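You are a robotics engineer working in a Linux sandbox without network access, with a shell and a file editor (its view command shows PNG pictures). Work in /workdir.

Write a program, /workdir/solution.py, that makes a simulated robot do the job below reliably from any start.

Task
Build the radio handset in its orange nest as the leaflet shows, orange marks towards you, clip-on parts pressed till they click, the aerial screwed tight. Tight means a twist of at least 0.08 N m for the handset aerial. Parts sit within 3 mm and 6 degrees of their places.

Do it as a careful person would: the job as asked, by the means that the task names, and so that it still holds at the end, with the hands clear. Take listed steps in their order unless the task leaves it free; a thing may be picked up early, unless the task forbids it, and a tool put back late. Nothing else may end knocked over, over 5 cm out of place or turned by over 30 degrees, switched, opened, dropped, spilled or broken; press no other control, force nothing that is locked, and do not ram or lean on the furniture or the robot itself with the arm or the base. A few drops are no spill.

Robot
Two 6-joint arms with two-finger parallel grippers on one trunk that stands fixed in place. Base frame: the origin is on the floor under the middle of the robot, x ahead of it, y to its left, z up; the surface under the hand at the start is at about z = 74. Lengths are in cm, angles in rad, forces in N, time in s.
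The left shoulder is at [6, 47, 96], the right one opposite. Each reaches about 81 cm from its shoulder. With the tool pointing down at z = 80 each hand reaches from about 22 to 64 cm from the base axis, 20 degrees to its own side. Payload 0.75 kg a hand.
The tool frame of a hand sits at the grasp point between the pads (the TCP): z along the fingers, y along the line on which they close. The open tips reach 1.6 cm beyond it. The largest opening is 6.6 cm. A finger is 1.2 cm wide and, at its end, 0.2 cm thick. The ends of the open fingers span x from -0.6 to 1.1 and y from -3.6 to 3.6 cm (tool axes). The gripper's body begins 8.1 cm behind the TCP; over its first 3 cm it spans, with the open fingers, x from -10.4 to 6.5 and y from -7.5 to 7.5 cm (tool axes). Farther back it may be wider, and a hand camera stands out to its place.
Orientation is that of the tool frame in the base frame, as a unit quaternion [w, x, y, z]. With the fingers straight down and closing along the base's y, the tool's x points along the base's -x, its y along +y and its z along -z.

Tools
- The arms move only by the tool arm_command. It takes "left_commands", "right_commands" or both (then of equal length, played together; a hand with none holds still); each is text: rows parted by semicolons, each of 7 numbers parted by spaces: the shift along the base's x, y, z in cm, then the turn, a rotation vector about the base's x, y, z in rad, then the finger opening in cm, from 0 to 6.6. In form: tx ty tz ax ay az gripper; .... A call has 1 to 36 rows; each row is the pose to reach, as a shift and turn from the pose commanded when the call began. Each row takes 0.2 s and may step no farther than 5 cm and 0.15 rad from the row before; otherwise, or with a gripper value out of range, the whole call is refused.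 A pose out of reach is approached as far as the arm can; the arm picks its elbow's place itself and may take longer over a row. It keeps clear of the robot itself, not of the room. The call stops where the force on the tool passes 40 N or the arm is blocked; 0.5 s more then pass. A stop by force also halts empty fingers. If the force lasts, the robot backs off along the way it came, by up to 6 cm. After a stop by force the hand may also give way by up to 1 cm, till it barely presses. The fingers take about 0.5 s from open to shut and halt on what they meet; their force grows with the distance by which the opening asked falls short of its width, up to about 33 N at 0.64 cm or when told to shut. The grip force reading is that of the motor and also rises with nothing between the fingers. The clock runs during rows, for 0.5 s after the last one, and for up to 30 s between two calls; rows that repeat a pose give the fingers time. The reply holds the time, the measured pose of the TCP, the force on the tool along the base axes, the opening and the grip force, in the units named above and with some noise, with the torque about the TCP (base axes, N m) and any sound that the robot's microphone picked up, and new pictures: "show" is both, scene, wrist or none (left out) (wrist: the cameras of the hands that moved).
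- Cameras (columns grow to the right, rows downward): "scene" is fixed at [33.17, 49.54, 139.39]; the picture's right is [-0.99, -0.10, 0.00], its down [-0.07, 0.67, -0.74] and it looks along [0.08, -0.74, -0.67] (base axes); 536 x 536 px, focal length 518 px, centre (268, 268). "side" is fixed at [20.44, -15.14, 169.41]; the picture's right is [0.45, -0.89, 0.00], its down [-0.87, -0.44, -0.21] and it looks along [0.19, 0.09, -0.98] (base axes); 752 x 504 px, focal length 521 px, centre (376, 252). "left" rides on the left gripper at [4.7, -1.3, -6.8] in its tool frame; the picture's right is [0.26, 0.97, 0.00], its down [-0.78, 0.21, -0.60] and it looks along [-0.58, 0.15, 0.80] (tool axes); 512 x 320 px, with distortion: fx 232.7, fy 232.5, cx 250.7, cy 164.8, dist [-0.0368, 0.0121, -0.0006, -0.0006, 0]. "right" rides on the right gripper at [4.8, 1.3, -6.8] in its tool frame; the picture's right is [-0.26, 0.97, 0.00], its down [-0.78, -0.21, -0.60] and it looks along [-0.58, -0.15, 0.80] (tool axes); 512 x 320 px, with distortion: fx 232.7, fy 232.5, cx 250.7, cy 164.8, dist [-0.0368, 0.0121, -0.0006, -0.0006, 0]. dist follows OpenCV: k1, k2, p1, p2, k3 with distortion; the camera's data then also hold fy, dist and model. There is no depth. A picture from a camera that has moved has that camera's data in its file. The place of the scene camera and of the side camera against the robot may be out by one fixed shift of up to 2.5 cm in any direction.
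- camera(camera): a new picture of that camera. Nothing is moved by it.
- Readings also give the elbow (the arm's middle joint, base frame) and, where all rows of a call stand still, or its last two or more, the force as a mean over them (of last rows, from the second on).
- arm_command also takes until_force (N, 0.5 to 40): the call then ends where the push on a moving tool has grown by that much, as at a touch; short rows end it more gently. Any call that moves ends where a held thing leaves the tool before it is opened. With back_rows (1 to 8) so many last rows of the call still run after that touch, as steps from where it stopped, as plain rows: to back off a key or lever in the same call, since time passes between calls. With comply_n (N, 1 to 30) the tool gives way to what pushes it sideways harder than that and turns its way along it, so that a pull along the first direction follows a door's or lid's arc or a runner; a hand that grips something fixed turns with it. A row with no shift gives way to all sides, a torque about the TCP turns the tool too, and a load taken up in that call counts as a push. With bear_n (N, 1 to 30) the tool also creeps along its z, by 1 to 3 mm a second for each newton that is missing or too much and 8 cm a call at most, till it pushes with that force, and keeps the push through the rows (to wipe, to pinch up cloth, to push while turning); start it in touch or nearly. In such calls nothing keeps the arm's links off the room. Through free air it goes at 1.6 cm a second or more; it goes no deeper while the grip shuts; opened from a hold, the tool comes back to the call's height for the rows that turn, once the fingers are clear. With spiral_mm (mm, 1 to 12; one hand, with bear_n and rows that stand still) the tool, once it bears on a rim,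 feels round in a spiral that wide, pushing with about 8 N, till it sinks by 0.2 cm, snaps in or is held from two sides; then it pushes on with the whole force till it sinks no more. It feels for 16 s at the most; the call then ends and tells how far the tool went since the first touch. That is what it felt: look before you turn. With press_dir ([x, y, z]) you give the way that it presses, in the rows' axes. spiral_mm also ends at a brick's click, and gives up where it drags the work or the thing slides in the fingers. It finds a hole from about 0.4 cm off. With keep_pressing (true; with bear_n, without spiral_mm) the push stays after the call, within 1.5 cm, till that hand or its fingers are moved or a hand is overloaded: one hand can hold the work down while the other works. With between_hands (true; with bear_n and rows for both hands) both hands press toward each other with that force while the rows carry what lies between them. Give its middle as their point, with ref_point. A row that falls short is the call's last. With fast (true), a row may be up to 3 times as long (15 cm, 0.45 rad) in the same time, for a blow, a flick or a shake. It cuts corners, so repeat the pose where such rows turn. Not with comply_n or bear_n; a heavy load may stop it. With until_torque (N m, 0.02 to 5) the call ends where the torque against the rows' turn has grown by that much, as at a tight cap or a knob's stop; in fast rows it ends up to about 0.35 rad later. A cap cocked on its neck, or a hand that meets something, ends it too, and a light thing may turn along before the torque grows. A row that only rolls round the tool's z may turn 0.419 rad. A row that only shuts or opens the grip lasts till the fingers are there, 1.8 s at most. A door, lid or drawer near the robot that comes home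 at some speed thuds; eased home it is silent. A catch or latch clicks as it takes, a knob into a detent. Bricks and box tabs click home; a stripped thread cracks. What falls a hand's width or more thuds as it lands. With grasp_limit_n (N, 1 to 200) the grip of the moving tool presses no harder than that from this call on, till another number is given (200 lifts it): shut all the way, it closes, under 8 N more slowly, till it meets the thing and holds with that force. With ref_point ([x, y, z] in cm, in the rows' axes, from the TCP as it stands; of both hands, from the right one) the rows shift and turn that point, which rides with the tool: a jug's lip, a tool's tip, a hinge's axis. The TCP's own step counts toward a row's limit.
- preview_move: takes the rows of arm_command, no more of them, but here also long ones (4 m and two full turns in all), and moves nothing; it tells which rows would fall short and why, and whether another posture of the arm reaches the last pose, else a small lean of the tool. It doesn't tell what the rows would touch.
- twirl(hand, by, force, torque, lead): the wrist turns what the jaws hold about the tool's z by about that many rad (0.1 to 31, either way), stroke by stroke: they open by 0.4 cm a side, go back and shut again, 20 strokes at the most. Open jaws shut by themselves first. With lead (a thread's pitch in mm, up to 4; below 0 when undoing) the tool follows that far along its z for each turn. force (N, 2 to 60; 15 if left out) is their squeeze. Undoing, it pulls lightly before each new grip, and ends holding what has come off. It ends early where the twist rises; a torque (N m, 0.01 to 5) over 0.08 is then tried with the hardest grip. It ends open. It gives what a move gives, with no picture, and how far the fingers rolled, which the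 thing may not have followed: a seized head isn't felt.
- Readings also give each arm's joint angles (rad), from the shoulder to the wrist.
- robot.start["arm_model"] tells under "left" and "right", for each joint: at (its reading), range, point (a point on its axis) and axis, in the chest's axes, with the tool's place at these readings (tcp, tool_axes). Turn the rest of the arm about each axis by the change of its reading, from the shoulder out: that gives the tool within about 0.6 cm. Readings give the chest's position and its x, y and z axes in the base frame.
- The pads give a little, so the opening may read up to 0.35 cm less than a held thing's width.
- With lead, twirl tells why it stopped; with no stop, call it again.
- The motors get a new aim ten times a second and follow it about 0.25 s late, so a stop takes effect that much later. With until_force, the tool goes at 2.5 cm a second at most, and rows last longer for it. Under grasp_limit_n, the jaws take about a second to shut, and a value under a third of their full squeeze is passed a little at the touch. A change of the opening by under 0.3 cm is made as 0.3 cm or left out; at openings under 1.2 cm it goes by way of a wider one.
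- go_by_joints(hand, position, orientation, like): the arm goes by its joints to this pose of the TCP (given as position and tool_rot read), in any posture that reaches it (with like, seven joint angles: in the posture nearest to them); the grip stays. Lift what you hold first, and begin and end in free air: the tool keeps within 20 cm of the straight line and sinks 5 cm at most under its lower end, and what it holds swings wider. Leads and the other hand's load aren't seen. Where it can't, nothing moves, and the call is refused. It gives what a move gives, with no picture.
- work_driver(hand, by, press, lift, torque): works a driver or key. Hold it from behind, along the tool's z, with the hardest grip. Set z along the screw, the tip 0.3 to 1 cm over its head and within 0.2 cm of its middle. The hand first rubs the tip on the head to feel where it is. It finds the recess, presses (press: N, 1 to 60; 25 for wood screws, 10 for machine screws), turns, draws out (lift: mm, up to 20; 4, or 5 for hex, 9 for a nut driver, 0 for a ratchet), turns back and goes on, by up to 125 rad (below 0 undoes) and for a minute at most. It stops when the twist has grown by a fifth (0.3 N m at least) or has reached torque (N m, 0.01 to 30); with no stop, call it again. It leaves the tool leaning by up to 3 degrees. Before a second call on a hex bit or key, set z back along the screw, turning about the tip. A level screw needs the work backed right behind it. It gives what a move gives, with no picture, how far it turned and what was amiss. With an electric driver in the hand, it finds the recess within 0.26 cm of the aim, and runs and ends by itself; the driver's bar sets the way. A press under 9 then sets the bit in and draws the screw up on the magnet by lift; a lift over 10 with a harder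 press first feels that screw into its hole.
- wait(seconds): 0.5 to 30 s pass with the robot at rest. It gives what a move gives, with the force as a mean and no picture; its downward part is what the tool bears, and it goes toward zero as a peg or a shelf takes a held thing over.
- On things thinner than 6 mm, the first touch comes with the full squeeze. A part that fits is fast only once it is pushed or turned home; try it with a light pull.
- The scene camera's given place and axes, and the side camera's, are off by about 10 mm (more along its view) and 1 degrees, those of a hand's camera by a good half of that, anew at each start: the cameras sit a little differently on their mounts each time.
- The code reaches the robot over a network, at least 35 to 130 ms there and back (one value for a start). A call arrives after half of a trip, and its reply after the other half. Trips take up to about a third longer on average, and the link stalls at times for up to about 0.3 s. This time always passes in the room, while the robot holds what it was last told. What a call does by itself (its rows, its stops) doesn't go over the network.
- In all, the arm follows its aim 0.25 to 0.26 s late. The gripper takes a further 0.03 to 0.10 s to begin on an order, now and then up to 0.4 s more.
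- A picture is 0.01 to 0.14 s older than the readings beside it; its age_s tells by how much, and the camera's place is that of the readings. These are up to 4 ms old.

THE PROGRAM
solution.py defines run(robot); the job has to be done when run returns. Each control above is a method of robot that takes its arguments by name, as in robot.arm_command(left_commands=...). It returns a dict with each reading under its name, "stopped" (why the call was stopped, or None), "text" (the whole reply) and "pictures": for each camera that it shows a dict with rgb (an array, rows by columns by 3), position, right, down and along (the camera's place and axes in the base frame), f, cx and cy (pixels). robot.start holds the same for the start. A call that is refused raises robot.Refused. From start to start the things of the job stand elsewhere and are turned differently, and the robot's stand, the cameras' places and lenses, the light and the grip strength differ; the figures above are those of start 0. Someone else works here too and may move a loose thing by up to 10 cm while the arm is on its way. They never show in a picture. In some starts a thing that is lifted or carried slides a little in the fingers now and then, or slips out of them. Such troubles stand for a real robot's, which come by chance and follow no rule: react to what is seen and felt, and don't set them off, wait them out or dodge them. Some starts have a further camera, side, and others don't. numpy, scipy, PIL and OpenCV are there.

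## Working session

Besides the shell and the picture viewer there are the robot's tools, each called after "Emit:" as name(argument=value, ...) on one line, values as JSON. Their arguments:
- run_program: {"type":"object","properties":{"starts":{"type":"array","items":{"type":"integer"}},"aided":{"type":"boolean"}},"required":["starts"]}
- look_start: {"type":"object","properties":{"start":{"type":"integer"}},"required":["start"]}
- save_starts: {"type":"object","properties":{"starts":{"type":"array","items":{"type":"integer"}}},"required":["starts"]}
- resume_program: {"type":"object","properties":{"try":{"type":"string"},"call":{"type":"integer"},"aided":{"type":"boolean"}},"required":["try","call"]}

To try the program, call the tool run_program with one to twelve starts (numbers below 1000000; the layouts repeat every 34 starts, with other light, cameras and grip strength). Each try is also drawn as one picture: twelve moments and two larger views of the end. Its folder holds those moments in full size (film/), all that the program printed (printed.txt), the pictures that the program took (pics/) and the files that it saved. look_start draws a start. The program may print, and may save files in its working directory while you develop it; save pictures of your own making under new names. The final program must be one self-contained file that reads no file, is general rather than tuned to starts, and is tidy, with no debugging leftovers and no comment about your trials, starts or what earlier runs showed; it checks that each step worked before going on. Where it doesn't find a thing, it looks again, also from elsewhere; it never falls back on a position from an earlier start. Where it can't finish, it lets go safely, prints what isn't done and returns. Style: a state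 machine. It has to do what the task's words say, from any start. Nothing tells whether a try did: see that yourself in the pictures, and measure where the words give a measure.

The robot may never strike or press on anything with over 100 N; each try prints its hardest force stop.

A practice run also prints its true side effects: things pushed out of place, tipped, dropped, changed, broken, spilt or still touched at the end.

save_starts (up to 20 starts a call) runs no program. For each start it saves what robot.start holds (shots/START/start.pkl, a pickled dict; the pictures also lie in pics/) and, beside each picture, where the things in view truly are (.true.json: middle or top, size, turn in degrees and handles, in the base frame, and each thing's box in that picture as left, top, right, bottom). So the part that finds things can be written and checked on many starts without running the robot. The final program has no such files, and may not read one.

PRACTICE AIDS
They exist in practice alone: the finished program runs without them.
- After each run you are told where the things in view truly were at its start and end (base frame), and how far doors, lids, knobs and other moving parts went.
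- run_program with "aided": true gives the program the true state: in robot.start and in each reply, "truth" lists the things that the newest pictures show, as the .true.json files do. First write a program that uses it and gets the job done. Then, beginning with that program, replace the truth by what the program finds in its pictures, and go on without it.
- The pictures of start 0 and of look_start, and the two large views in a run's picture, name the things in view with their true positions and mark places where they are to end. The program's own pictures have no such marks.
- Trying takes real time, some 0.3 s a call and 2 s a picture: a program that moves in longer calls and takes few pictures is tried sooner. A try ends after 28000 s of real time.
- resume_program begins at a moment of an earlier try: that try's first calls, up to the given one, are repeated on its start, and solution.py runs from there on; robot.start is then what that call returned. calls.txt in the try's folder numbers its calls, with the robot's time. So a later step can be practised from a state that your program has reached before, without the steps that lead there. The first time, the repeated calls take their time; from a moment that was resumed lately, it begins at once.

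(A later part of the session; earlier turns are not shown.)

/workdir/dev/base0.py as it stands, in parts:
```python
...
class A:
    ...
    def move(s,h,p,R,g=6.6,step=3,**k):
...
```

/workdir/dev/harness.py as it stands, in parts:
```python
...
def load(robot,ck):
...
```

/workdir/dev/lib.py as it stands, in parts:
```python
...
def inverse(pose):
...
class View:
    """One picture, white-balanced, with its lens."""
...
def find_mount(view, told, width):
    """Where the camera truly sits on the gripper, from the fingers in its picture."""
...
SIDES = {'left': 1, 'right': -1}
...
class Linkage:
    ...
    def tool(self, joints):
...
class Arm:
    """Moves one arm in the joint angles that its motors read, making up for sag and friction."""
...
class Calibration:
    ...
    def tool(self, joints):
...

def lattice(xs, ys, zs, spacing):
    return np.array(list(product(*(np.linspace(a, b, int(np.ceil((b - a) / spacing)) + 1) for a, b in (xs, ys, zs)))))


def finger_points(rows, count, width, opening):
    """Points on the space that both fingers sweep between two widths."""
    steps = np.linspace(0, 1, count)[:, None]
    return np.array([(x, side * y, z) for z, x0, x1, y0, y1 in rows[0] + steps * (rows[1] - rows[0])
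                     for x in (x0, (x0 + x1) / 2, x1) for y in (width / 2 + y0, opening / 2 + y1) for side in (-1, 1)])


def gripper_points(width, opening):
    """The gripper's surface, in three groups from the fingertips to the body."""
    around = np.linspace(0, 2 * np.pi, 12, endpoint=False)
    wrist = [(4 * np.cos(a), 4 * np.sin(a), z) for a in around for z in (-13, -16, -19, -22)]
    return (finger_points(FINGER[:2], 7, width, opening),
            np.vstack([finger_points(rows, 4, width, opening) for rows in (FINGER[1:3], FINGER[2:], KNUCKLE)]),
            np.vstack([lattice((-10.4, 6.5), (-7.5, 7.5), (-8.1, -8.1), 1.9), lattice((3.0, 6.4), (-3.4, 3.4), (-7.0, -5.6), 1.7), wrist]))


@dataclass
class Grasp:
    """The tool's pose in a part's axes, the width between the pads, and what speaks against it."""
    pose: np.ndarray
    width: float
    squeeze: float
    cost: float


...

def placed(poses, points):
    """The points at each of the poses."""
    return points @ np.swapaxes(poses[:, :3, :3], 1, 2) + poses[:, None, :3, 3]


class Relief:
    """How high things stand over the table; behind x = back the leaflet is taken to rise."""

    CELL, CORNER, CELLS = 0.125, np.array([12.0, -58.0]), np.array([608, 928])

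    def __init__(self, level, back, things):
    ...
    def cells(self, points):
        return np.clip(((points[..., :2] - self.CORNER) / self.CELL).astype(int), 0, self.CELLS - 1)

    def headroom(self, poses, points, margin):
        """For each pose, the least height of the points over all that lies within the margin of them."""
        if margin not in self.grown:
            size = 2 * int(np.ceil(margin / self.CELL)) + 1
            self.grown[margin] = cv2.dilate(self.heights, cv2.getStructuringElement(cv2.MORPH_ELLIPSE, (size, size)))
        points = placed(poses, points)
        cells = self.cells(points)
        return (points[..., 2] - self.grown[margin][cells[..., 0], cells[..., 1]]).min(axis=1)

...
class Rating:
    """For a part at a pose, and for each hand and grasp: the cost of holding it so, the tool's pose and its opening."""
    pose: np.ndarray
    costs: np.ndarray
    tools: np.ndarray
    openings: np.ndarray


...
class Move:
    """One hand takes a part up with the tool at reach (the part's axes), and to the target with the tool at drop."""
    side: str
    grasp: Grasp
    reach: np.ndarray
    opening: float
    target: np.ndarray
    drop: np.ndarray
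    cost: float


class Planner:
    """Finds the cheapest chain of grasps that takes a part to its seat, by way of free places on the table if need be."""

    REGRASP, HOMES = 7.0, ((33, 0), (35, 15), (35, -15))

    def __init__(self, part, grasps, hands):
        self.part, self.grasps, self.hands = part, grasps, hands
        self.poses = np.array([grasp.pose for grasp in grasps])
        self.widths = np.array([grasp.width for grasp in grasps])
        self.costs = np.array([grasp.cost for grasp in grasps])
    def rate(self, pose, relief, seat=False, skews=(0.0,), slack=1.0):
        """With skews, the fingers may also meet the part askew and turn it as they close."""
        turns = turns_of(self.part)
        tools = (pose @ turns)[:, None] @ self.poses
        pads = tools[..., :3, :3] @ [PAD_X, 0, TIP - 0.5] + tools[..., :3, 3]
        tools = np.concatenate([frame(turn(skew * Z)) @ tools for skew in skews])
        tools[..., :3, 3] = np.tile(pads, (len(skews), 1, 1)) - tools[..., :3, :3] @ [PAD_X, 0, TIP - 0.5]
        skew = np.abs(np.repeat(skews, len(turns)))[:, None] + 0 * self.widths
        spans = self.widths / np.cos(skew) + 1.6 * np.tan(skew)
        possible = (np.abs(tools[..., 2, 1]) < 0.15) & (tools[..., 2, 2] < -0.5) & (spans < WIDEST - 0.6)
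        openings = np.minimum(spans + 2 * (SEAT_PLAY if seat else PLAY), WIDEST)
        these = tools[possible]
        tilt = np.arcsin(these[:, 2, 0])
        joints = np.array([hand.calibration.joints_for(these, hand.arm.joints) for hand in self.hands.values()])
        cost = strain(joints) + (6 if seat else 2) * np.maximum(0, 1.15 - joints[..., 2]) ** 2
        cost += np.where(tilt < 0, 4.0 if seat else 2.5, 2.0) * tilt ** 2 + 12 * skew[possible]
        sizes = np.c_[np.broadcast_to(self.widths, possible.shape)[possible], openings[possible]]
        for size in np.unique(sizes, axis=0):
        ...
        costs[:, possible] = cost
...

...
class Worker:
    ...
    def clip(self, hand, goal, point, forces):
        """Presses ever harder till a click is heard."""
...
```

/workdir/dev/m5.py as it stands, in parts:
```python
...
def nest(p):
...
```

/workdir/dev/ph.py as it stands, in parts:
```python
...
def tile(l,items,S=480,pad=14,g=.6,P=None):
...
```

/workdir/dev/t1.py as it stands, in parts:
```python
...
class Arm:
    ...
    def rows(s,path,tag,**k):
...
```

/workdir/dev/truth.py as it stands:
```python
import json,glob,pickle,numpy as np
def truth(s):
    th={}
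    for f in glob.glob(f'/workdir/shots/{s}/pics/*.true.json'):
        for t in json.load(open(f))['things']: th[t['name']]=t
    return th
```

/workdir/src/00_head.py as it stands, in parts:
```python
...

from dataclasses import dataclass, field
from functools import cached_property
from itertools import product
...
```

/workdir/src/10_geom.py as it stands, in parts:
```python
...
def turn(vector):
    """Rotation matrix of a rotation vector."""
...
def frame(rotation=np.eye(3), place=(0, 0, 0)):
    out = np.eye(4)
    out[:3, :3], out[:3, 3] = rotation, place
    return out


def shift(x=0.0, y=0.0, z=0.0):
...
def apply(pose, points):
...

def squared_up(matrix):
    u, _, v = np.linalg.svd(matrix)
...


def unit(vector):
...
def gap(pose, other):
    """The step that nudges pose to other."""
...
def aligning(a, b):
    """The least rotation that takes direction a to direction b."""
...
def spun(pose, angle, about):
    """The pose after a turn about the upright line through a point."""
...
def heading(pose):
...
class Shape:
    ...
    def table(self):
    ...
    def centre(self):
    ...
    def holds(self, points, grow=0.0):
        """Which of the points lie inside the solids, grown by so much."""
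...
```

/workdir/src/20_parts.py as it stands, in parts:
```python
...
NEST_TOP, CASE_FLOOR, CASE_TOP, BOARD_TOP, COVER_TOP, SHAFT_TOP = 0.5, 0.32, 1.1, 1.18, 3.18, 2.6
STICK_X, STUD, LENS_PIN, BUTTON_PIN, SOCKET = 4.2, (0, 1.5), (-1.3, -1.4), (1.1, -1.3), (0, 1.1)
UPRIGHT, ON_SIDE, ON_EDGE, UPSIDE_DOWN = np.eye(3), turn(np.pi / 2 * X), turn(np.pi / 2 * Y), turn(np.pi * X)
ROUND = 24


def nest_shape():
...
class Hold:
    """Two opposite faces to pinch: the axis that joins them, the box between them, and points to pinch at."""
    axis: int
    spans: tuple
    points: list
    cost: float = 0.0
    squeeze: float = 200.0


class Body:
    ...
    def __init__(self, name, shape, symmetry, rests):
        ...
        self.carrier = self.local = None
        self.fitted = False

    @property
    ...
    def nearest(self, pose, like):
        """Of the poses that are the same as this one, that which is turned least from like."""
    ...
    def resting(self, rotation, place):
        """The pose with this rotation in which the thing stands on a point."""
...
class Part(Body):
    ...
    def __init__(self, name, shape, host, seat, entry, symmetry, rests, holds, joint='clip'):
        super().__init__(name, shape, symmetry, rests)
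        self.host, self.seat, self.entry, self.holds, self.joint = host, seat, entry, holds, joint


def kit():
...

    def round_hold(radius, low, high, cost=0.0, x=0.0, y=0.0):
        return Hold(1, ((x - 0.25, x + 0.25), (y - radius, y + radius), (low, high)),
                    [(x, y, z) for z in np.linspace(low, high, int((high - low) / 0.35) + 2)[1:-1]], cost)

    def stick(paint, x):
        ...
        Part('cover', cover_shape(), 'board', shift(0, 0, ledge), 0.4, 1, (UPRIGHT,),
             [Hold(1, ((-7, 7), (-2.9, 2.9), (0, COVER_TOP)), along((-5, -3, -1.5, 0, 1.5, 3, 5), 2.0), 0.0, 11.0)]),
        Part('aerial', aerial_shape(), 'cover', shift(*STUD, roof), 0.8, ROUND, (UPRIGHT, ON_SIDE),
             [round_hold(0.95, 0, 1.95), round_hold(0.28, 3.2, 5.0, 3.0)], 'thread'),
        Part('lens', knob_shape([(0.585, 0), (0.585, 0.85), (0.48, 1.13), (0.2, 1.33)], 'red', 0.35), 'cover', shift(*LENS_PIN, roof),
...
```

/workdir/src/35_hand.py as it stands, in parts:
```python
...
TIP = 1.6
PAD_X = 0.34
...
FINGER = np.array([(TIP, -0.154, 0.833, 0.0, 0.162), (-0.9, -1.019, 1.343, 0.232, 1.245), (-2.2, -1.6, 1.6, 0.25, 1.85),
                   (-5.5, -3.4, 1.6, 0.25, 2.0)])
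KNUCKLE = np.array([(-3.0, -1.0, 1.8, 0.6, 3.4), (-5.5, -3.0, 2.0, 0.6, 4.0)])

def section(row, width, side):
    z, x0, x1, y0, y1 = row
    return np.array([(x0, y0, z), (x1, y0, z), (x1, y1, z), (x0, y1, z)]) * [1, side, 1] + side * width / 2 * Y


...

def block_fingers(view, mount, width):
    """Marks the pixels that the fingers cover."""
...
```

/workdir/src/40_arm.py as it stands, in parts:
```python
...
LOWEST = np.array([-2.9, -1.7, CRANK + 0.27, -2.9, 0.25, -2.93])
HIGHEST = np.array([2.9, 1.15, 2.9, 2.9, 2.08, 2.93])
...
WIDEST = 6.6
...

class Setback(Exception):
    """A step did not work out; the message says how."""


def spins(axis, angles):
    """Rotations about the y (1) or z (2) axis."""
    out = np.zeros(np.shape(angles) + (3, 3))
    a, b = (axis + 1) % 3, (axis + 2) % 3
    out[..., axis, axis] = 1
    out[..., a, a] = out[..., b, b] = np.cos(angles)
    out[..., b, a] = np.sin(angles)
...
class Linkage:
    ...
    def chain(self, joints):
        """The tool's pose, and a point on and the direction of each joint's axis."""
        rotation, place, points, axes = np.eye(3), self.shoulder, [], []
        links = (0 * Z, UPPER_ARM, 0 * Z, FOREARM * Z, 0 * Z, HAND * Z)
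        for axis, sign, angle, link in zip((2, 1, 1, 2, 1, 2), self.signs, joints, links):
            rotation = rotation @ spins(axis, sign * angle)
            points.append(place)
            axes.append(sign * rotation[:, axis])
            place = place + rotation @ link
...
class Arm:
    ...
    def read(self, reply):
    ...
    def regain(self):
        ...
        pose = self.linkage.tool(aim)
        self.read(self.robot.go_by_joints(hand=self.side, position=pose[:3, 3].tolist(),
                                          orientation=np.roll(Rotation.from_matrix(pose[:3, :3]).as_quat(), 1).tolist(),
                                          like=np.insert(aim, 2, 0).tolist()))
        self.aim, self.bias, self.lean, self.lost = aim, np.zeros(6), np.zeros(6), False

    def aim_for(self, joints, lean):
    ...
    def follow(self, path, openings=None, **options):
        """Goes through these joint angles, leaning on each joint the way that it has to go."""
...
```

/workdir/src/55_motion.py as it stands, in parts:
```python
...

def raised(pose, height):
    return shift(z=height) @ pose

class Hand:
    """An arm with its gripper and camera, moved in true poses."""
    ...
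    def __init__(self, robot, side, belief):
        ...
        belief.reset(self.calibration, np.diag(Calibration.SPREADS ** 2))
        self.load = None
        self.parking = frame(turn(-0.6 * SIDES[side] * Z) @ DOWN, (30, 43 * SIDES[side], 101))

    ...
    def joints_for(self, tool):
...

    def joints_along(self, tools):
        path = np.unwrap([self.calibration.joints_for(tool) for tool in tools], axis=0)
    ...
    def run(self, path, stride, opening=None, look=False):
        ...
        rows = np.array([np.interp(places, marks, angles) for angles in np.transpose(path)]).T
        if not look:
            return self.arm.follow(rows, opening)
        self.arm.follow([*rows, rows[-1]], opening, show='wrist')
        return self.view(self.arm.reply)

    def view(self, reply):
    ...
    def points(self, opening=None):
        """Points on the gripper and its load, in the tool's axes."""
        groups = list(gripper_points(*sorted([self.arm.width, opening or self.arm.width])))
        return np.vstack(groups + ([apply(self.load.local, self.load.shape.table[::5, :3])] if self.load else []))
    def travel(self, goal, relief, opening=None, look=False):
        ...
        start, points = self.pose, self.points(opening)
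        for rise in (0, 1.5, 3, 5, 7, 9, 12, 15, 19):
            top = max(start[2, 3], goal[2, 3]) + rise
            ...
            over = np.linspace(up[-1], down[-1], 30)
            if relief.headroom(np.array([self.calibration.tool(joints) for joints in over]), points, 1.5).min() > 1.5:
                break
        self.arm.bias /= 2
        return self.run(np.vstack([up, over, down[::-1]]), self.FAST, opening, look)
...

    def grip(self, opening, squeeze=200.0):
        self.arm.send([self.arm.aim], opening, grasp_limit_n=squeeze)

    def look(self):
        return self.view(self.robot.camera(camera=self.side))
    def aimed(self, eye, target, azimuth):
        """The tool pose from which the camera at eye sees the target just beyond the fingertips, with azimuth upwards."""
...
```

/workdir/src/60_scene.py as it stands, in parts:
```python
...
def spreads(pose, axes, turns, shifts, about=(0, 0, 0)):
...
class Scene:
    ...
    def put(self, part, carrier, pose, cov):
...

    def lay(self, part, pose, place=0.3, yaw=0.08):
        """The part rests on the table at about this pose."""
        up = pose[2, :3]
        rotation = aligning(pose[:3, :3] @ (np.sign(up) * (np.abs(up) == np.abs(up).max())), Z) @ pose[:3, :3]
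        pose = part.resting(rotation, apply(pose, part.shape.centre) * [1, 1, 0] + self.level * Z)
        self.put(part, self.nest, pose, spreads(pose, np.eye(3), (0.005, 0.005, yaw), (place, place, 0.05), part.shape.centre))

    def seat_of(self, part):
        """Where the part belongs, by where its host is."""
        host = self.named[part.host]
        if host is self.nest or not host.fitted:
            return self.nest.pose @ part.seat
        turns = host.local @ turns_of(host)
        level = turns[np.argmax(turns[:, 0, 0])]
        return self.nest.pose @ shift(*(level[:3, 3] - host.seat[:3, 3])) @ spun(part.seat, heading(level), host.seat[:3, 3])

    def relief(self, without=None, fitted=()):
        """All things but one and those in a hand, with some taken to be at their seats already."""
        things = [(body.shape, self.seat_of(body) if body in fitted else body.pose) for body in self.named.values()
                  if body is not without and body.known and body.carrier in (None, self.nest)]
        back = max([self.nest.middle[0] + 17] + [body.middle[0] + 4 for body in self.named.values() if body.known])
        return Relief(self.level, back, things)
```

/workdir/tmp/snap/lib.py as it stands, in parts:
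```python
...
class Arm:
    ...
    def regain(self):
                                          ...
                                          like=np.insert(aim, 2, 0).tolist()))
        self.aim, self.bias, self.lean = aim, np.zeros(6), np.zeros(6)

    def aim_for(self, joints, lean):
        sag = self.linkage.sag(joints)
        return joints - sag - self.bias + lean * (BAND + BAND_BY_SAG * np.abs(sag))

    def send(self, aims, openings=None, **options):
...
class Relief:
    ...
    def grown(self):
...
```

View /workdir/tmp/a.png

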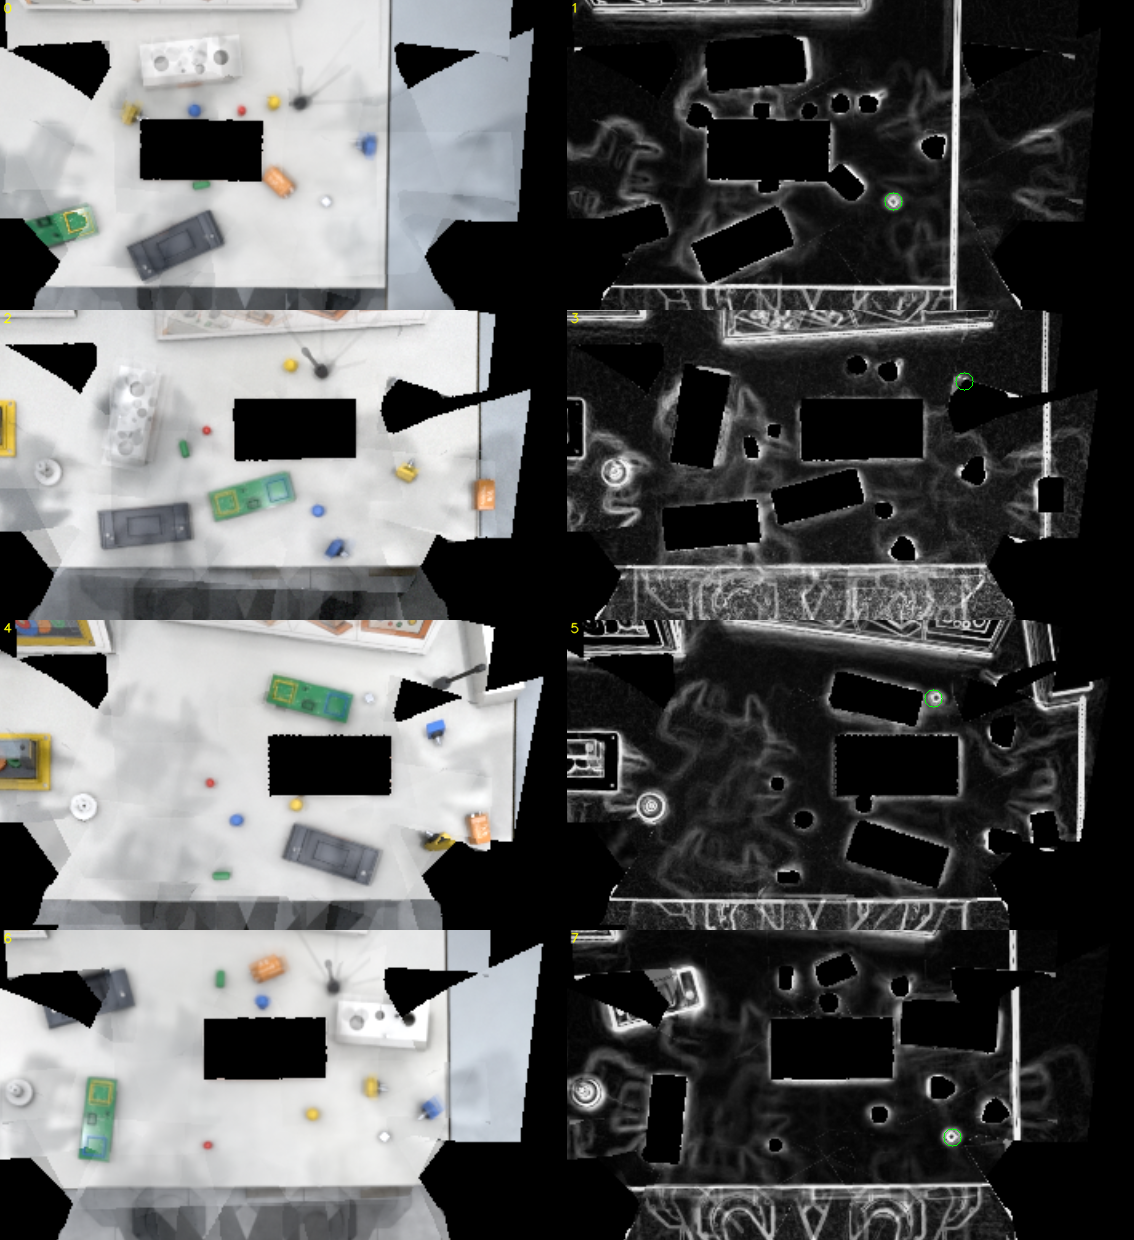

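```bash
cd /workdir/dev; export OPENBLAS_NUM_THREADS=1; cat > /tmp/a.py <<'E'
import sys; sys.path.insert(0,'/workdir/dev')
from common import *
for side in SIDES:
  out=[];P=[]
  for s in range(34):
    st=pickle.load(open(f'/workdir/shots/{s}/start.pkl','rb'))
    class R: start=st
    a=Arm(R,side);v=View(st['pictures'][side]);m,sh=find_mount(v,inverse(a.linkage.tool(a.joints))@v.told,a.width);out.append(int(sh*99));P.append(st[side+'_position'])
  print(side,out,np.min(P,0),np.max(P,0))
E
python3 /tmp/a.py; grep -B12 "held thing" ../runs/021_start21/notes.txt | cut -c1-200 | head -30; cat ../runs/021_start21/solution.py | head -30
```

```text
left [97, 92, 94, 96, 95, 97, 96, 96, 97, 96, 96, 96, 97, 97, 96, 95, 97, 95, 95, 94, 96, 96, 95, 94, 96, 97, 93, 97, 94, 94, 93, 96, 97, 97] [28.21  0.77 94.55] [ 38.04  22.9  107.21]
right [94, 96, 98, 96, 97, 98, 97, 96, 96, 96, 97, 98, 97, 97, 97, 95, 87, 94, 96, 97, 96, 93, 96, 97, 95, 95, 86, 95, 97, 97, 95, 97, 98, 96] [ 27.1  -40.2   97.05] [ 41.74  -8.31 107.66]
   STOP stopped in row 5 (left hand): the held thing left the tool; the commanded pose is now the measured one
import sys; sys.path.insert(0,'/workdir/dev')
from harness import *
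def run(robot):
    R='/workdir/runs/017_start21/';w,robot=load(robot,R+'ck_board_held.pkl');move=pickle.load(open(R+'move_board.pkl','rb'))
    hand=w.hands[move.side];part=hand.load;sc=w.scene;a=hand.arm;foot=part.local[:3,3]
    G=raised(w.tool_for(hand,sc.seat_of(part),move.drop),2)
    hand.travel(G,sc.relief());q=hand.joints_for(G);a.bias*=0;out={}
    for name,h,least,n in (('plain.5',.5,0,3),('plain1',1,0,4),('forced.5',.5,.006,3),('forced1',1,.012,4),('forced.5s',.5,.006,6)):
        d=q-hand.joints_for(raised(G,h));s=np.where(d<0,-1,1);d=s*np.maximum(np.abs(d),least*np.array([.5,1,1,1,1,1]));E=[];M=[]
        for k in range(12):
            a.follow([q-d,q-d]+[q-d*(1-(j+1)/n)**1.5 for j in range(n)]);E.append(1e3*(a.joints-q));M.append(10*hand.miss(G,foot))
        E=np.array(E);M=np.array(M);r=unit((G[:3,3]-a.linkage.shoulder)*[1,1,0]);M=M@np.c_[r,np.cross(Z,r),Z]
        note(name,(1e3*d).round(1),'\n  qerr',E.mean(0).round(1),E.std(0).round(1),'\n  rad,tan,z mm',M.mean(0).round(2),M.std(0).round(2),'\n  ',M[:,0].round(1),M[:,1].round(1))
```

```bash
cd /workdir; python3 - <<'E'
def sub(p,*pairs):
    s=open(p).read()
    for a,b in pairs:
        assert s.count(a)==1,(p,a,s.count(a))
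        s=s.replace(a,b)
    open(p,'w').write(s)
sub('src/10_geom.py',
('''    out = np.eye(4)
    out[:3, :3], out[:3, 3] = rotation, place
    return out
''','''    out = np.zeros(np.shape(rotation)[:-2] + (4, 4))
    out[..., :3, :3], out[..., :3, 3], out[..., 3, 3] = rotation, place, 1
    return out
'''),
('''def squared_up(''','''def placed(poses, points):
    """The points at each of the poses."""
    return points @ np.swapaxes(poses[:, :3, :3], 1, 2) + poses[:, None, :3, 3]


def raised(pose, height):
    return shift(z=height) @ pose


def squared_up('''))
sub('src/40_arm.py',
('''zip((2, 1, 1, 2, 1, 2), self.signs, joints, links):''','''zip((2, 1, 1, 2, 1, 2), self.signs, np.transpose(joints), links):'''),
('''        rotation, place, points, axes = np.eye(3), self.shoulder, [], []''','''        rotation, place, points, axes = np.eye(3), self.shoulder + 0 * joints[..., :3], [], []'''),
('''axes.append(sign * rotation[:, axis])''','''axes.append(sign * rotation[..., axis])'''),
('''        self.read(self.robot.go_by_joints(hand=self.side, position=pose[:3, 3].tolist(),
                                          orientation=np.roll(Rotation.from_matrix(pose[:3, :3]).as_quat(), 1).tolist(),
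                                          like=np.insert(aim, 2, 0).tolist()))
        self.aim, self.bias, self.lean, self.lost = aim, np.zeros(6), np.zeros(6), False
''','''        self.aim, self.bias, self.lean = aim, np.zeros(6), np.zeros(6)
        with suppress(self.robot.Refused):
            self.read(self.robot.go_by_joints(hand=self.side, position=pose[:3, 3].tolist(), like=np.insert(aim, 2, 0).tolist(),
                                              orientation=np.roll(Rotation.from_matrix(pose[:3, :3]).as_quat(), 1).tolist()))
            self.lost = False
'''),
('''class Setback(Exception):
    """A step did not work out; the message says how."""
''','''class Setback(Exception):
    """A step did not work out; the message says how."""


def strain(joints):
    """What speaks against postures; without bound where they cannot be taken."""
    room = np.minimum(joints - LOWEST, HIGHEST - joints)
    cost = (np.maximum(0, 1 - room / [0.2, 0.2, 0.25, 0.3, 0.25, 0.25]) ** 2) @ [1, 1, 4, 2, 3, 1] + 0.15 * joints[..., 3] ** 2
    return np.where((room > 0).all(axis=-1), cost, np.inf)
'''))
sub('src/00_head.py',("from dataclasses import dataclass, field\n","from contextlib import suppress\nfrom collections import Counter\nfrom dataclasses import dataclass, field\nfrom enum import Enum, auto\n"))
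sub('src/20_parts.py',
('''    """Two opposite faces to pinch: the axis that joins them, the box between them, and points to pinch at."""''',
 '''    """Two opposite faces to pinch: the axis that joins them, the box between them, and points to pinch at.

    A hold that is not firm only serves to shift the part; one with yaws may be turned so about the upright through it.
    """'''),
('''    squeeze: float = 200.0
''','''    squeeze: float = FULL_SQUEEZE
    firm: bool = True
    yaws: tuple = (0.0,)
'''),
("ROUND = 24\n","ROUND = 24\nFULL_SQUEEZE = 200.0\n"),
('''    def round_hold(radius, low, high, cost=0.0, x=0.0, y=0.0):
        return Hold(1, ((x - 0.25, x + 0.25), (y - radius, y + radius), (low, high)),
                    [(x, y, z) for z in np.linspace(low, high, int((high - low) / 0.35) + 2)[1:-1]], cost)
''','''    def round_hold(radius, low, high, x=0.0, y=0.0, **more):
        return Hold(1, ((x - 0.25, x + 0.25), (y - radius, y + radius), (low, high)),
                    [(x, y, z) for z in np.linspace(low, high, int((high - low) / 0.35) + 2)[1:-1]], **more)
'''),
('''along((-5, -3, -1.5, 0, 1.5, 3, 5), 2.0), 0.0, 11.0)]),''','''along((-5, -3, -1.5, 0, 1.5, 3, 5), 2.0), squeeze=11.0),
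              round_hold(0.2, COVER_TOP, COVER_TOP + 0.8, *STUD, cost=5.0, firm=False, yaws=np.radians(range(0, 180, 30)))]),'''),
("round_hold(0.28, 3.2, 5.0, 3.0)]","round_hold(0.28, 3.2, 5.0, cost=3.0, firm=False)]"),
('''        self.fitted = False
''','''        self.fitted = False
'''),
('''self.holds, self.joint = host, seat, entry, holds, joint
''','''self.holds, self.joint = host, seat, entry, holds, joint
        self.last_seen, self.sure, self.doubted, self.caught = None, False, False, False
'''))
sub('src/35_hand.py',
('''def block_fingers(''','''def lattice(xs, ys, zs, spacing):
    return np.array(list(product(*(np.linspace(a, b, int(np.ceil((b - a) / spacing)) + 1) for a, b in (xs, ys, zs)))))


def finger_points(rows, count, width, opening):
    """Points on the space that both fingers sweep between two widths."""
    steps = np.linspace(0, 1, count)[:, None]
    return np.array([(x, side * y, z) for z, x0, x1, y0, y1 in rows[0] + steps * (rows[1] - rows[0])
                     for x in (x0, (x0 + x1) / 2, x1) for y in (width / 2 + y0, opening / 2 + y1) for side in (-1, 1)])


@cache
def gripper_points(width, opening):
    """The gripper's surface, in three groups from the fingertips to the body."""
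    around = np.linspace(0, 2 * np.pi, 12, endpoint=False)
    wrist = [(4 * np.cos(a), 4 * np.sin(a), z) for a in around for z in (-13, -16, -19, -22)]
    return (finger_points(FINGER[:2], 7, width, opening),
            np.vstack([finger_points(rows, 4, width, opening) for rows in (FINGER[1:3], FINGER[2:], KNUCKLE)]),
            np.vstack([lattice((-10.4, 6.5), (-7.5, 7.5), (-8.1, -8.1), 1.9), lattice((3.0, 6.4), (-3.4, 3.4), (-7.0, -5.6), 1.7), wrist]))


def block_fingers('''),
('''

def section(''','''# The corners of the open gripper that the robot keeps clear of its own trunk.
CORNERS = np.array([*product((-1.8, 1.9), (-3.7, 3.7), [TIP]), *product((-2.0, 2.0), (-5.5, 5.5), [-4.0]),
                    *product((-3.4, 6.5), (-8.1, 0, 8.1), [-8.1]), *product([6.5], (-3, 3), [-5.6]), *product([-10.4], (-3, 3), [-11])])


def section('''))
sub('src/00_head.py',("import cached_property","import cache, cached_property"))
E
cat > src/50_plan.py <<'E'
# ---------------------------------------------------------------- planning grasps

PLAY, SEAT_PLAY, STANDOFF = 0.5, 0.3, 3.8
SKEWS = np.radians([0, -12, 12, -25, 25])
# For fingertips, fingers and body: the margin kept sideways, and the least and an ample height over things.
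CLEARANCES = ((0.06, 0.1, 0.3), (0.35, 0.3, 1.0), (0.9, 0.6, 4.0))


@dataclass
class Grasp:
    """The tool's pose in a part's axes, the width between the pads, and what speaks against it."""
    pose: np.ndarray
    width: float
    hold: Hold
    cost: float


@cache
def grasps_of(part):
    """Ways to hold a part; most of those that its symmetry makes of them are left out."""
    grasps = []
    for hold in part.holds:
        spans, found = np.array(hold.spans), []
        width, middle = np.ptp(spans[hold.axis]), spans.mean(axis=1)
        spans[hold.axis] = middle[hold.axis]
        face = lattice(*spans, 0.1)
        area = np.prod(np.delete(np.ptp(spans, axis=1), hold.axis)) / len(face)
        for side, angle, point, depth in product((1, -1) if part.symmetry == 1 else (1,), np.radians(np.arange(0, 360, 7.5)),
                                                 hold.points, (-0.2, 0.0, 0.2, 0.45, 0.8)):
            across = side * np.eye(3)[hold.axis]
            forward = turn(angle * across) @ np.eye(3)[hold.axis - 1]
            rotation = np.c_[np.cross(across, forward), across, forward]
            pose = frame(rotation, point - rotation @ [PAD_X, 0, TIP - depth])
            x, _, z = apply(inverse(pose), face).T
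            covered = area * ((z < TIP) & (z > 0) & (np.abs(x - PAD_X) < 0.5 + 0.25 * (TIP - z))).sum()
            if covered > 0.22:
                cost = hold.cost + 0.5 / covered + 0.12 * (point[0] - part.shape.centre[0]) ** 2
                found += [Grasp(spun(pose, yaw, middle), width, hold, cost) for yaw in hold.yaws]
        gripper = placed(np.array([grasp.pose for grasp in found]), np.vstack(gripper_points(width + 0.1, width + 2 * PLAY)))
        grasps += [grasp for grasp, touches in zip(found, part.shape.holds(gripper, grow=0.02).any(axis=1)) if not touches]
    return grasps


class Relief:
    """How high things stand over the table. Round the bench, leaflets and other kits are taken to rise, except where a part lies."""

    CELL, CORNER, CELLS = 0.125, np.array([12.0, -62.0]), np.array([640, 992])

    def __init__(self, nest, things, clearings):
        self.nest, self.level = nest, nest[2]
        self.xs, self.ys = ((self.CORNER[k] + self.CELL * np.arange(self.CELLS[k])).astype(np.float32) for k in (0, 1))
        x, y = self.xs[:, None] - np.float32(nest[0]), self.ys - np.float32(nest[1])
        ground = np.maximum(np.clip(2 * (x - 15), 0, 27), np.clip(np.abs(y) - 34.5, 0, 9))
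        for place, radius in clearings:
            if place[0] + radius > nest[0] + 15 or abs(place[1] - nest[1]) + radius > 34.5:
                away = np.hypot(self.xs[:, None] - np.float32(place[0]), self.ys - np.float32(place[1]))
                ground = np.minimum(ground, 2 * np.maximum(0, away - np.float32(radius)))
        self.heights, self.grown = ground + np.float32(self.level), {}
        for shape, pose in things:
            for corners in shape.corners:
                corners = apply(pose, corners)
                cells = self.cells(corners)
                low, high = cells.min(axis=0), cells.max(axis=0) + 1
                window = self.heights[low[0]:high[0], low[1]:high[1]]
                outline = cv2.convexHull((cells - low)[:, ::-1].astype(np.int32))
                np.maximum(window, cv2.fillConvexPoly(np.zeros_like(window), outline, float(corners[:, 2].max())), out=window)

    def cells(self, points):
        cells = np.clip(((points[..., :2] - self.CORNER) / self.CELL).astype(int), 0, self.CELLS - 1)
        return cells

    def height(self, points, margin):
        """How high the highest thing within the margin of each point stands."""
        if margin not in self.grown:
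            size = 2 * int(np.ceil(margin / self.CELL)) + 1
            self.grown[margin] = cv2.dilate(self.heights, cv2.getStructuringElement(cv2.MORPH_ELLIPSE, (size, size)))
        cells = self.cells(points)
        return self.grown[margin][cells[..., 0], cells[..., 1]]

    def headroom(self, poses, points, margin):
        """For each pose, the least height of the points over all that lies within the margin of them."""
        points = placed(poses, points)
        return (points[..., 2] - self.height(points, margin)).min(axis=1)

    def crowding(self, tools, width, opening, slack=1.0, standoff=0.0):
        """What speaks against tool poses for want of room, also so far before them; without bound where there is none."""
        cost = np.zeros(len(tools))
        for points, (margin, least, ample) in zip(gripper_points(round(width, 1), round(opening, 1)), CLEARANCES):
            left = np.isfinite(cost)
            room = self.headroom(tools[left], points, margin * slack)
            if ample > 1 and standoff:
                room = np.minimum(room, self.headroom(tools[left] @ shift(z=-standoff), points, margin * slack))
            cost[left] += np.where(room > least * slack, 3 * np.maximum(0, 1 - room / ample) ** 2, np.inf)
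        return cost

    @cached_property
    def space(self):
        """How far each place on the bench is from its edge and from the nearest thing."""
        free = (self.heights < self.level + 0.1) & (self.xs[:, None] > self.nest[0] - 20.5) & (self.ys > self.nest[1] - 28)
        return self.CELL * cv2.distanceTransform(free.astype(np.uint8), cv2.DIST_L2, 5)


@dataclass
class Rating:
    """For a part at a pose, and for each hand and grasp: the cost of holding it so, the tool's pose and its opening."""
    pose: np.ndarray
    costs: np.ndarray
    tools: np.ndarray
    openings: np.ndarray


@dataclass
class Move:
    """One hand takes a part up with the tool at reach (the part's axes), and to the target with the tool at drop."""
    side: str
    grasp: Grasp
    reach: np.ndarray
    opening: float
    target: np.ndarray
    drop: np.ndarray
    cost: float


class Planner:
    """Finds the cheapest chain of grasps that takes a part to its seat, by way of free places on the table if need be."""

    REGRASP, HOMES = 7.0, (0, 16, -16)

    def __init__(self, part, hands, slack=1.0, grasps=None):
        self.part, self.hands, self.slack, self.grasps = part, hands, slack, grasps or grasps_of(part)
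        self.poses = np.array([grasp.pose for grasp in self.grasps])
        self.widths = np.array([grasp.width for grasp in self.grasps])
        self.costs = np.array([grasp.cost for grasp in self.grasps])
        self.firm = np.array([grasp.hold.firm for grasp in self.grasps])

    def rate(self, pose, relief, seat=False, skews=(0.0,)):
        """With skews, the fingers may also meet the part askew and turn it as they close."""
        turns = self.part.turns()
        tools = (pose @ turns)[:, None] @ self.poses
        pads = tools[..., :3, :3] @ [PAD_X, 0, TIP - 0.5] + tools[..., :3, 3]
        tools = np.concatenate([frame(turn(skew * Z)) @ tools for skew in skews])
        tools[..., :3, 3] = np.tile(pads, (len(skews), 1, 1)) - tools[..., :3, :3] @ [PAD_X, 0, TIP - 0.5]
        skew = np.abs(np.repeat(skews, len(turns)))[:, None] + 0 * self.widths
        spans = self.widths / np.cos(skew) + 1.6 * np.tan(skew)
        possible = (np.abs(tools[..., 2, 1]) < 0.15) & (tools[..., 2, 2] < -0.5) & (spans < WIDEST - 0.6)
        possible &= self.firm | (not seat)
        openings = np.minimum(spans + 2 * (SEAT_PLAY if seat else PLAY * (0.5 + 0.5 * self.slack)), WIDEST)
        these = tools[possible]
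        tilt = np.arcsin(these[:, 2, 0])
        cost = np.array([hand.postures(these, 6 if seat else 2)[1] for hand in self.hands])
        cost += np.where(tilt < 0, 4.0 if seat else 2.5, 2.0) * tilt ** 2 + 12 * skew[possible]
        sizes = np.c_[np.broadcast_to(self.widths, possible.shape)[possible], openings[possible]]
        for size in np.unique(sizes, axis=0):
            left = (sizes == size).all(axis=1) & np.isfinite(cost).any(axis=0)
            cost[:, left] += relief.crowding(these[left], *size, self.slack, 0 if seat else STANDOFF)
        costs = np.full((len(cost), *possible.shape), np.inf)
        costs[:, possible] = cost
        if seat and self.part.joint == 'thread':
            costs = sum(np.minimum(np.roll(costs, k, axis=1), np.inf if abs(k) < 2 else 15) for k in range(-3, 4)) / 7
        best = costs.argmin(axis=1), np.arange(len(self.grasps))
        return Rating(pose, costs.min(axis=1), tools[best], openings[best])

    def ease(self, pose, relief):
        """The least cost of taking the part up from this pose."""
        return (self.rate(pose, relief, skews=SKEWS).costs + self.costs).min()

    def stops(self, relief):
        """Ratings of the poses in which the part could be laid down."""
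        part, poses = self.part, []
        radius = np.linalg.norm(part.shape.hull - part.shape.centre, axis=1).max()
        x = max(relief.nest[0] - 13, 31)
        for y in self.HOMES:
            cost = (np.hypot(relief.xs[:, None] - x, relief.ys - y) + 4 * np.maximum(0, radius + 3 - relief.space)
                    + 10 * np.maximum(0, 29 + radius / 2 - relief.xs[:, None]))
            row, column = np.unravel_index(cost.argmin(), cost.shape)
            place = np.array([relief.xs[row], relief.ys[column], relief.level])
            for rest in part.rests[:2]:
                for yaw in np.radians(range(0, 360 // part.symmetry if abs(rest[2, 2]) > 0.9 else 360, 15)):
                    pose = part.resting(turn(yaw * Z) @ rest, place)
                    if relief.space[tuple(relief.cells(apply(pose, part.shape.table[::8, :3])).T)].min() > 1.0:
                        poses.append(pose)
        return [self.rate(pose, relief) for pose in poses]

    def link(self, source, target):
        costs = source.costs + target.costs + self.costs
        hand, index = best = np.unravel_index(costs.argmin(), costs.shape)
        return Move(self.hands[hand].side, self.grasps[index], inverse(source.pose) @ source.tools[best], source.openings[best],
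                    target.pose, target.tools[best], costs[best])

    def chain(self, source, relief, seat, later=None):
        """The moves, or none where there is no way; given a later relief, the part is to wait on the table till then."""
        last = self.rate(seat, later or relief, seat=True)
        chains = [] if later else [[self.link(self.rate(source, relief), last)]]
        if chains and chains[0][0].cost < self.REGRASP + 4:
            return chains[0]
        first = self.rate(source, relief, skews=SKEWS)
        if not np.isfinite(first.costs.min() + last.costs.min()):
            return []
        stops = self.stops(relief)
        heads, tails = [self.link(first, stop) for stop in stops], [self.link(stop, last) for stop in stops]
        chains += zip(heads, tails)
        if min(map(self.price, chains), default=np.inf) > 2 * self.REGRASP + 8:
            cheapest = [np.argsort([move.cost for move in moves])[:40] for moves in (heads, tails)]
            chains += [(heads[a], self.link(stops[a], stops[b]), tails[b]) for a, b in product(*cheapest)]
        best = min(chains, key=self.price, default=[])
        return list(best) if np.isfinite(self.price(best)) else []

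    def price(self, chain):
        return sum(move.cost for move in chain) + self.REGRASP * (len(chain) - 1) if chain else np.inf
E
python3 - <<'E'
exec(open('/dev/stdin').read()) if 0 else None
E
cat > dev/sub.py <<'E'
def sub(p,*pairs):
    p='/workdir/src/'+p if not p.startswith('/') else p
    s=open(p).read()
    for a,b in pairs:
        assert s.count(a)==1,(p,a,s.count(a))
        s=s.replace(a,b)
    open(p,'w').write(s)
def cut(p,a,b,new=''):
    p='/workdir/src/'+p if not p.startswith('/') else p
    s=open(p).read();assert s.count(a)==1,(a,s.count(a));i=s.index(a);j=s.index(b,i+1) if b else len(s)
    open(p,'w').write(s[:i]+new+s[j:])
E
cd dev; python3 - <<'E'
from sub import *
sub('50_plan.py',('''        cells = np.clip(((points[..., :2] - self.CORNER) / self.CELL).astype(int), 0, self.CELLS - 1)
        return cells
''','''        return np.clip(((points[..., :2] - self.CORNER) / self.CELL).astype(int), 0, self.CELLS - 1)
'''))
cut('55_motion.py','def raised(','class Hand:')
sub('55_motion.py',
('''    def joints_along(self''','''    def postures(self, tools, stiffness=2):
        """The readings at many tool poses and what speaks against each; stiffness weighs a stretched elbow."""
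        joints = self.calibration.joints_for(tools, self.arm.joints)
        cost = strain(joints) + stiffness * np.maximum(0, 1.15 - joints[:, 2]) ** 2
        near = np.isfinite(cost) & (tools[:, 0, 3] < self.trunk + 20)
        cost[near] += np.where(self.meets_trunk(joints[near]), np.inf, 0)
        return joints, cost

    def meets_trunk(self, joints):
        corners = placed(self.arm.linkage.tool(joints), CORNERS)
        return ((corners[..., 0] < self.trunk) & (corners[..., 2] < 87.5)).any(axis=1)

    def joints_along(self'''),
("        self.load = None\n","        self.load, self.held_width, self.trunk = None, 0.0, 17.6\n"),
('''        if not look:
            return self.arm.follow(rows, opening)
        self.arm.follow([*rows, rows[-1]], opening, show='wrist')
        return self.view(self.arm.reply)
''','''        if look:
            self.arm.follow([*rows, rows[-1]], opening, show='wrist')
        else:
            self.arm.follow(rows, opening)
        if self.load and not self.holding:
            raise Setback(f'the {self.load.name} has left the fingers')
        return self.view(self.arm.reply) if look else None

    @property
    def holding(self):
        return self.load is not None and self.arm.width > max(0.5 * self.held_width, self.held_width - 0.9)
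'''),
('''        groups = list(gripper_points(*sorted([self.arm.width, opening or self.arm.width])))''',
 '''        groups = list(gripper_points(*np.sort([self.arm.width, opening or self.arm.width]).round(1)))'''),
('''        for rise in (0, 1.5, 3, 5, 7, 9, 12, 15, 19):''','''        for rise in (0, 1.5, 3, 5, 7, 9, 12, 15):'''),
('''            if relief.headroom(np.array([self.calibration.tool(joints) for joints in over]), points, 1.5).min() > 1.5:
                break
''','''            tools = np.array([self.calibration.tool(joints) for joints in over])
            if relief.headroom(tools, points, 1.5).min() > 1.5 and not self.meets_trunk(over[1:-1]).any():
                break
'''),
("    def grip(self, opening, squeeze=200.0):","    def grip(self, opening, squeeze=FULL_SQUEEZE):"))
cut('55_motion.py','    def look(self):',None,'''    def aimed(self, eyes, targets, azimuths):
        """The tool poses from which the camera sees the targets just beyond the fingertips, with these azimuths upwards."""
        along = unit(np.subtract(targets, eyes))
        right = unit(np.cross(along, spins(2, azimuths)[..., 0]))
        return frame(np.stack([right, np.cross(along, right), along], -1) @ turn(-0.2 * X), eyes) @ inverse(self.calibration.mount)

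    def viewpoints(self, targets, distance, relief):
        """Tool poses that can be taken to see one of the targets from this far, and what speaks against each."""
        compass = np.arange(8) * np.pi / 4
        ways = [Z] + [unit(Z + lean * turn(bearing * Z) @ X) for lean in (0.35, 0.85) for bearing in compass]
        targets, ways, azimuths = map(np.array, zip(*product(targets, ways, compass)))
        tools = self.aimed(targets + distance * ways, targets, azimuths)
        joints, costs = self.postures(tools, 1)
        keep = (costs < 4) & (tools[:, 2, 2] < -0.5)
        keep[keep] = relief.headroom(tools[keep], np.vstack(gripper_points(WIDEST, WIDEST))[::2], 2.0) > 2.0
        return tools[keep], costs[keep] + 0.25 * np.abs(joints[keep] - self.arm.joints).max(axis=1)
''')
cut('60_scene.py','    def lay(self',None,'''    def lay(self, part, pose, place=0.3, yaw=0.08):
        """The part rests on the table at about this pose."""
        up = pose[2, :3]
        rotation = aligning(pose[:3, :3] @ (np.sign(up) * (np.abs(up) == np.abs(up).max())), Z) @ pose[:3, :3]
        pose = part.resting(rotation, apply(pose, part.shape.centre) * [1, 1, 0] + self.level * Z)
        self.put(part, self.nest, pose, spreads(pose, np.eye(3), (0.005, 0.005, yaw), (place, place, 0.05), part.shape.centre))

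    def lose(self, part):
        if part.known:
            part.last_seen = part.middle
        part.carrier = part.local = None
        part.fitted = part.sure = part.doubted = part.caught = False

    def seat_of(self, part):
        """Where the part belongs, by where its host is."""
        host = self.named[part.host]
        if host is self.nest or not host.fitted:
            return self.nest.pose @ part.seat
        level = host.nearest(host.local, np.eye(4))
        return self.nest.pose @ shift(*(level[:3, 3] - host.seat[:3, 3])) @ spun(part.seat, heading(level), host.seat[:3, 3])

    def offset(self, part):
        """By how much the part is turned and shifted from its seat."""
        return gap(part.nearest(self.seat_of(part), part.pose), part.pose)

    def relief(self, without=(), fitted=()):
        """All things but some and those in a hand, with some taken to be at their seats already."""
        lying = [body for body in self.named.values() if body.known and body.carrier in (None, self.nest)]
        things = [(body.shape, self.seat_of(body) if body in fitted else body.pose) for body in lying if body not in without]
        places = [(part.middle if part.known else part.last_seen, part) for part in self.parts]
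        return Relief(self.nest.pose[:3, 3], things, [(place, np.ptp(part.shape.hull, axis=0)[:2].max() / 2 + 2)
                                                      for place, part in places if place is not None])
''')
E
```

```text
(no output)
```

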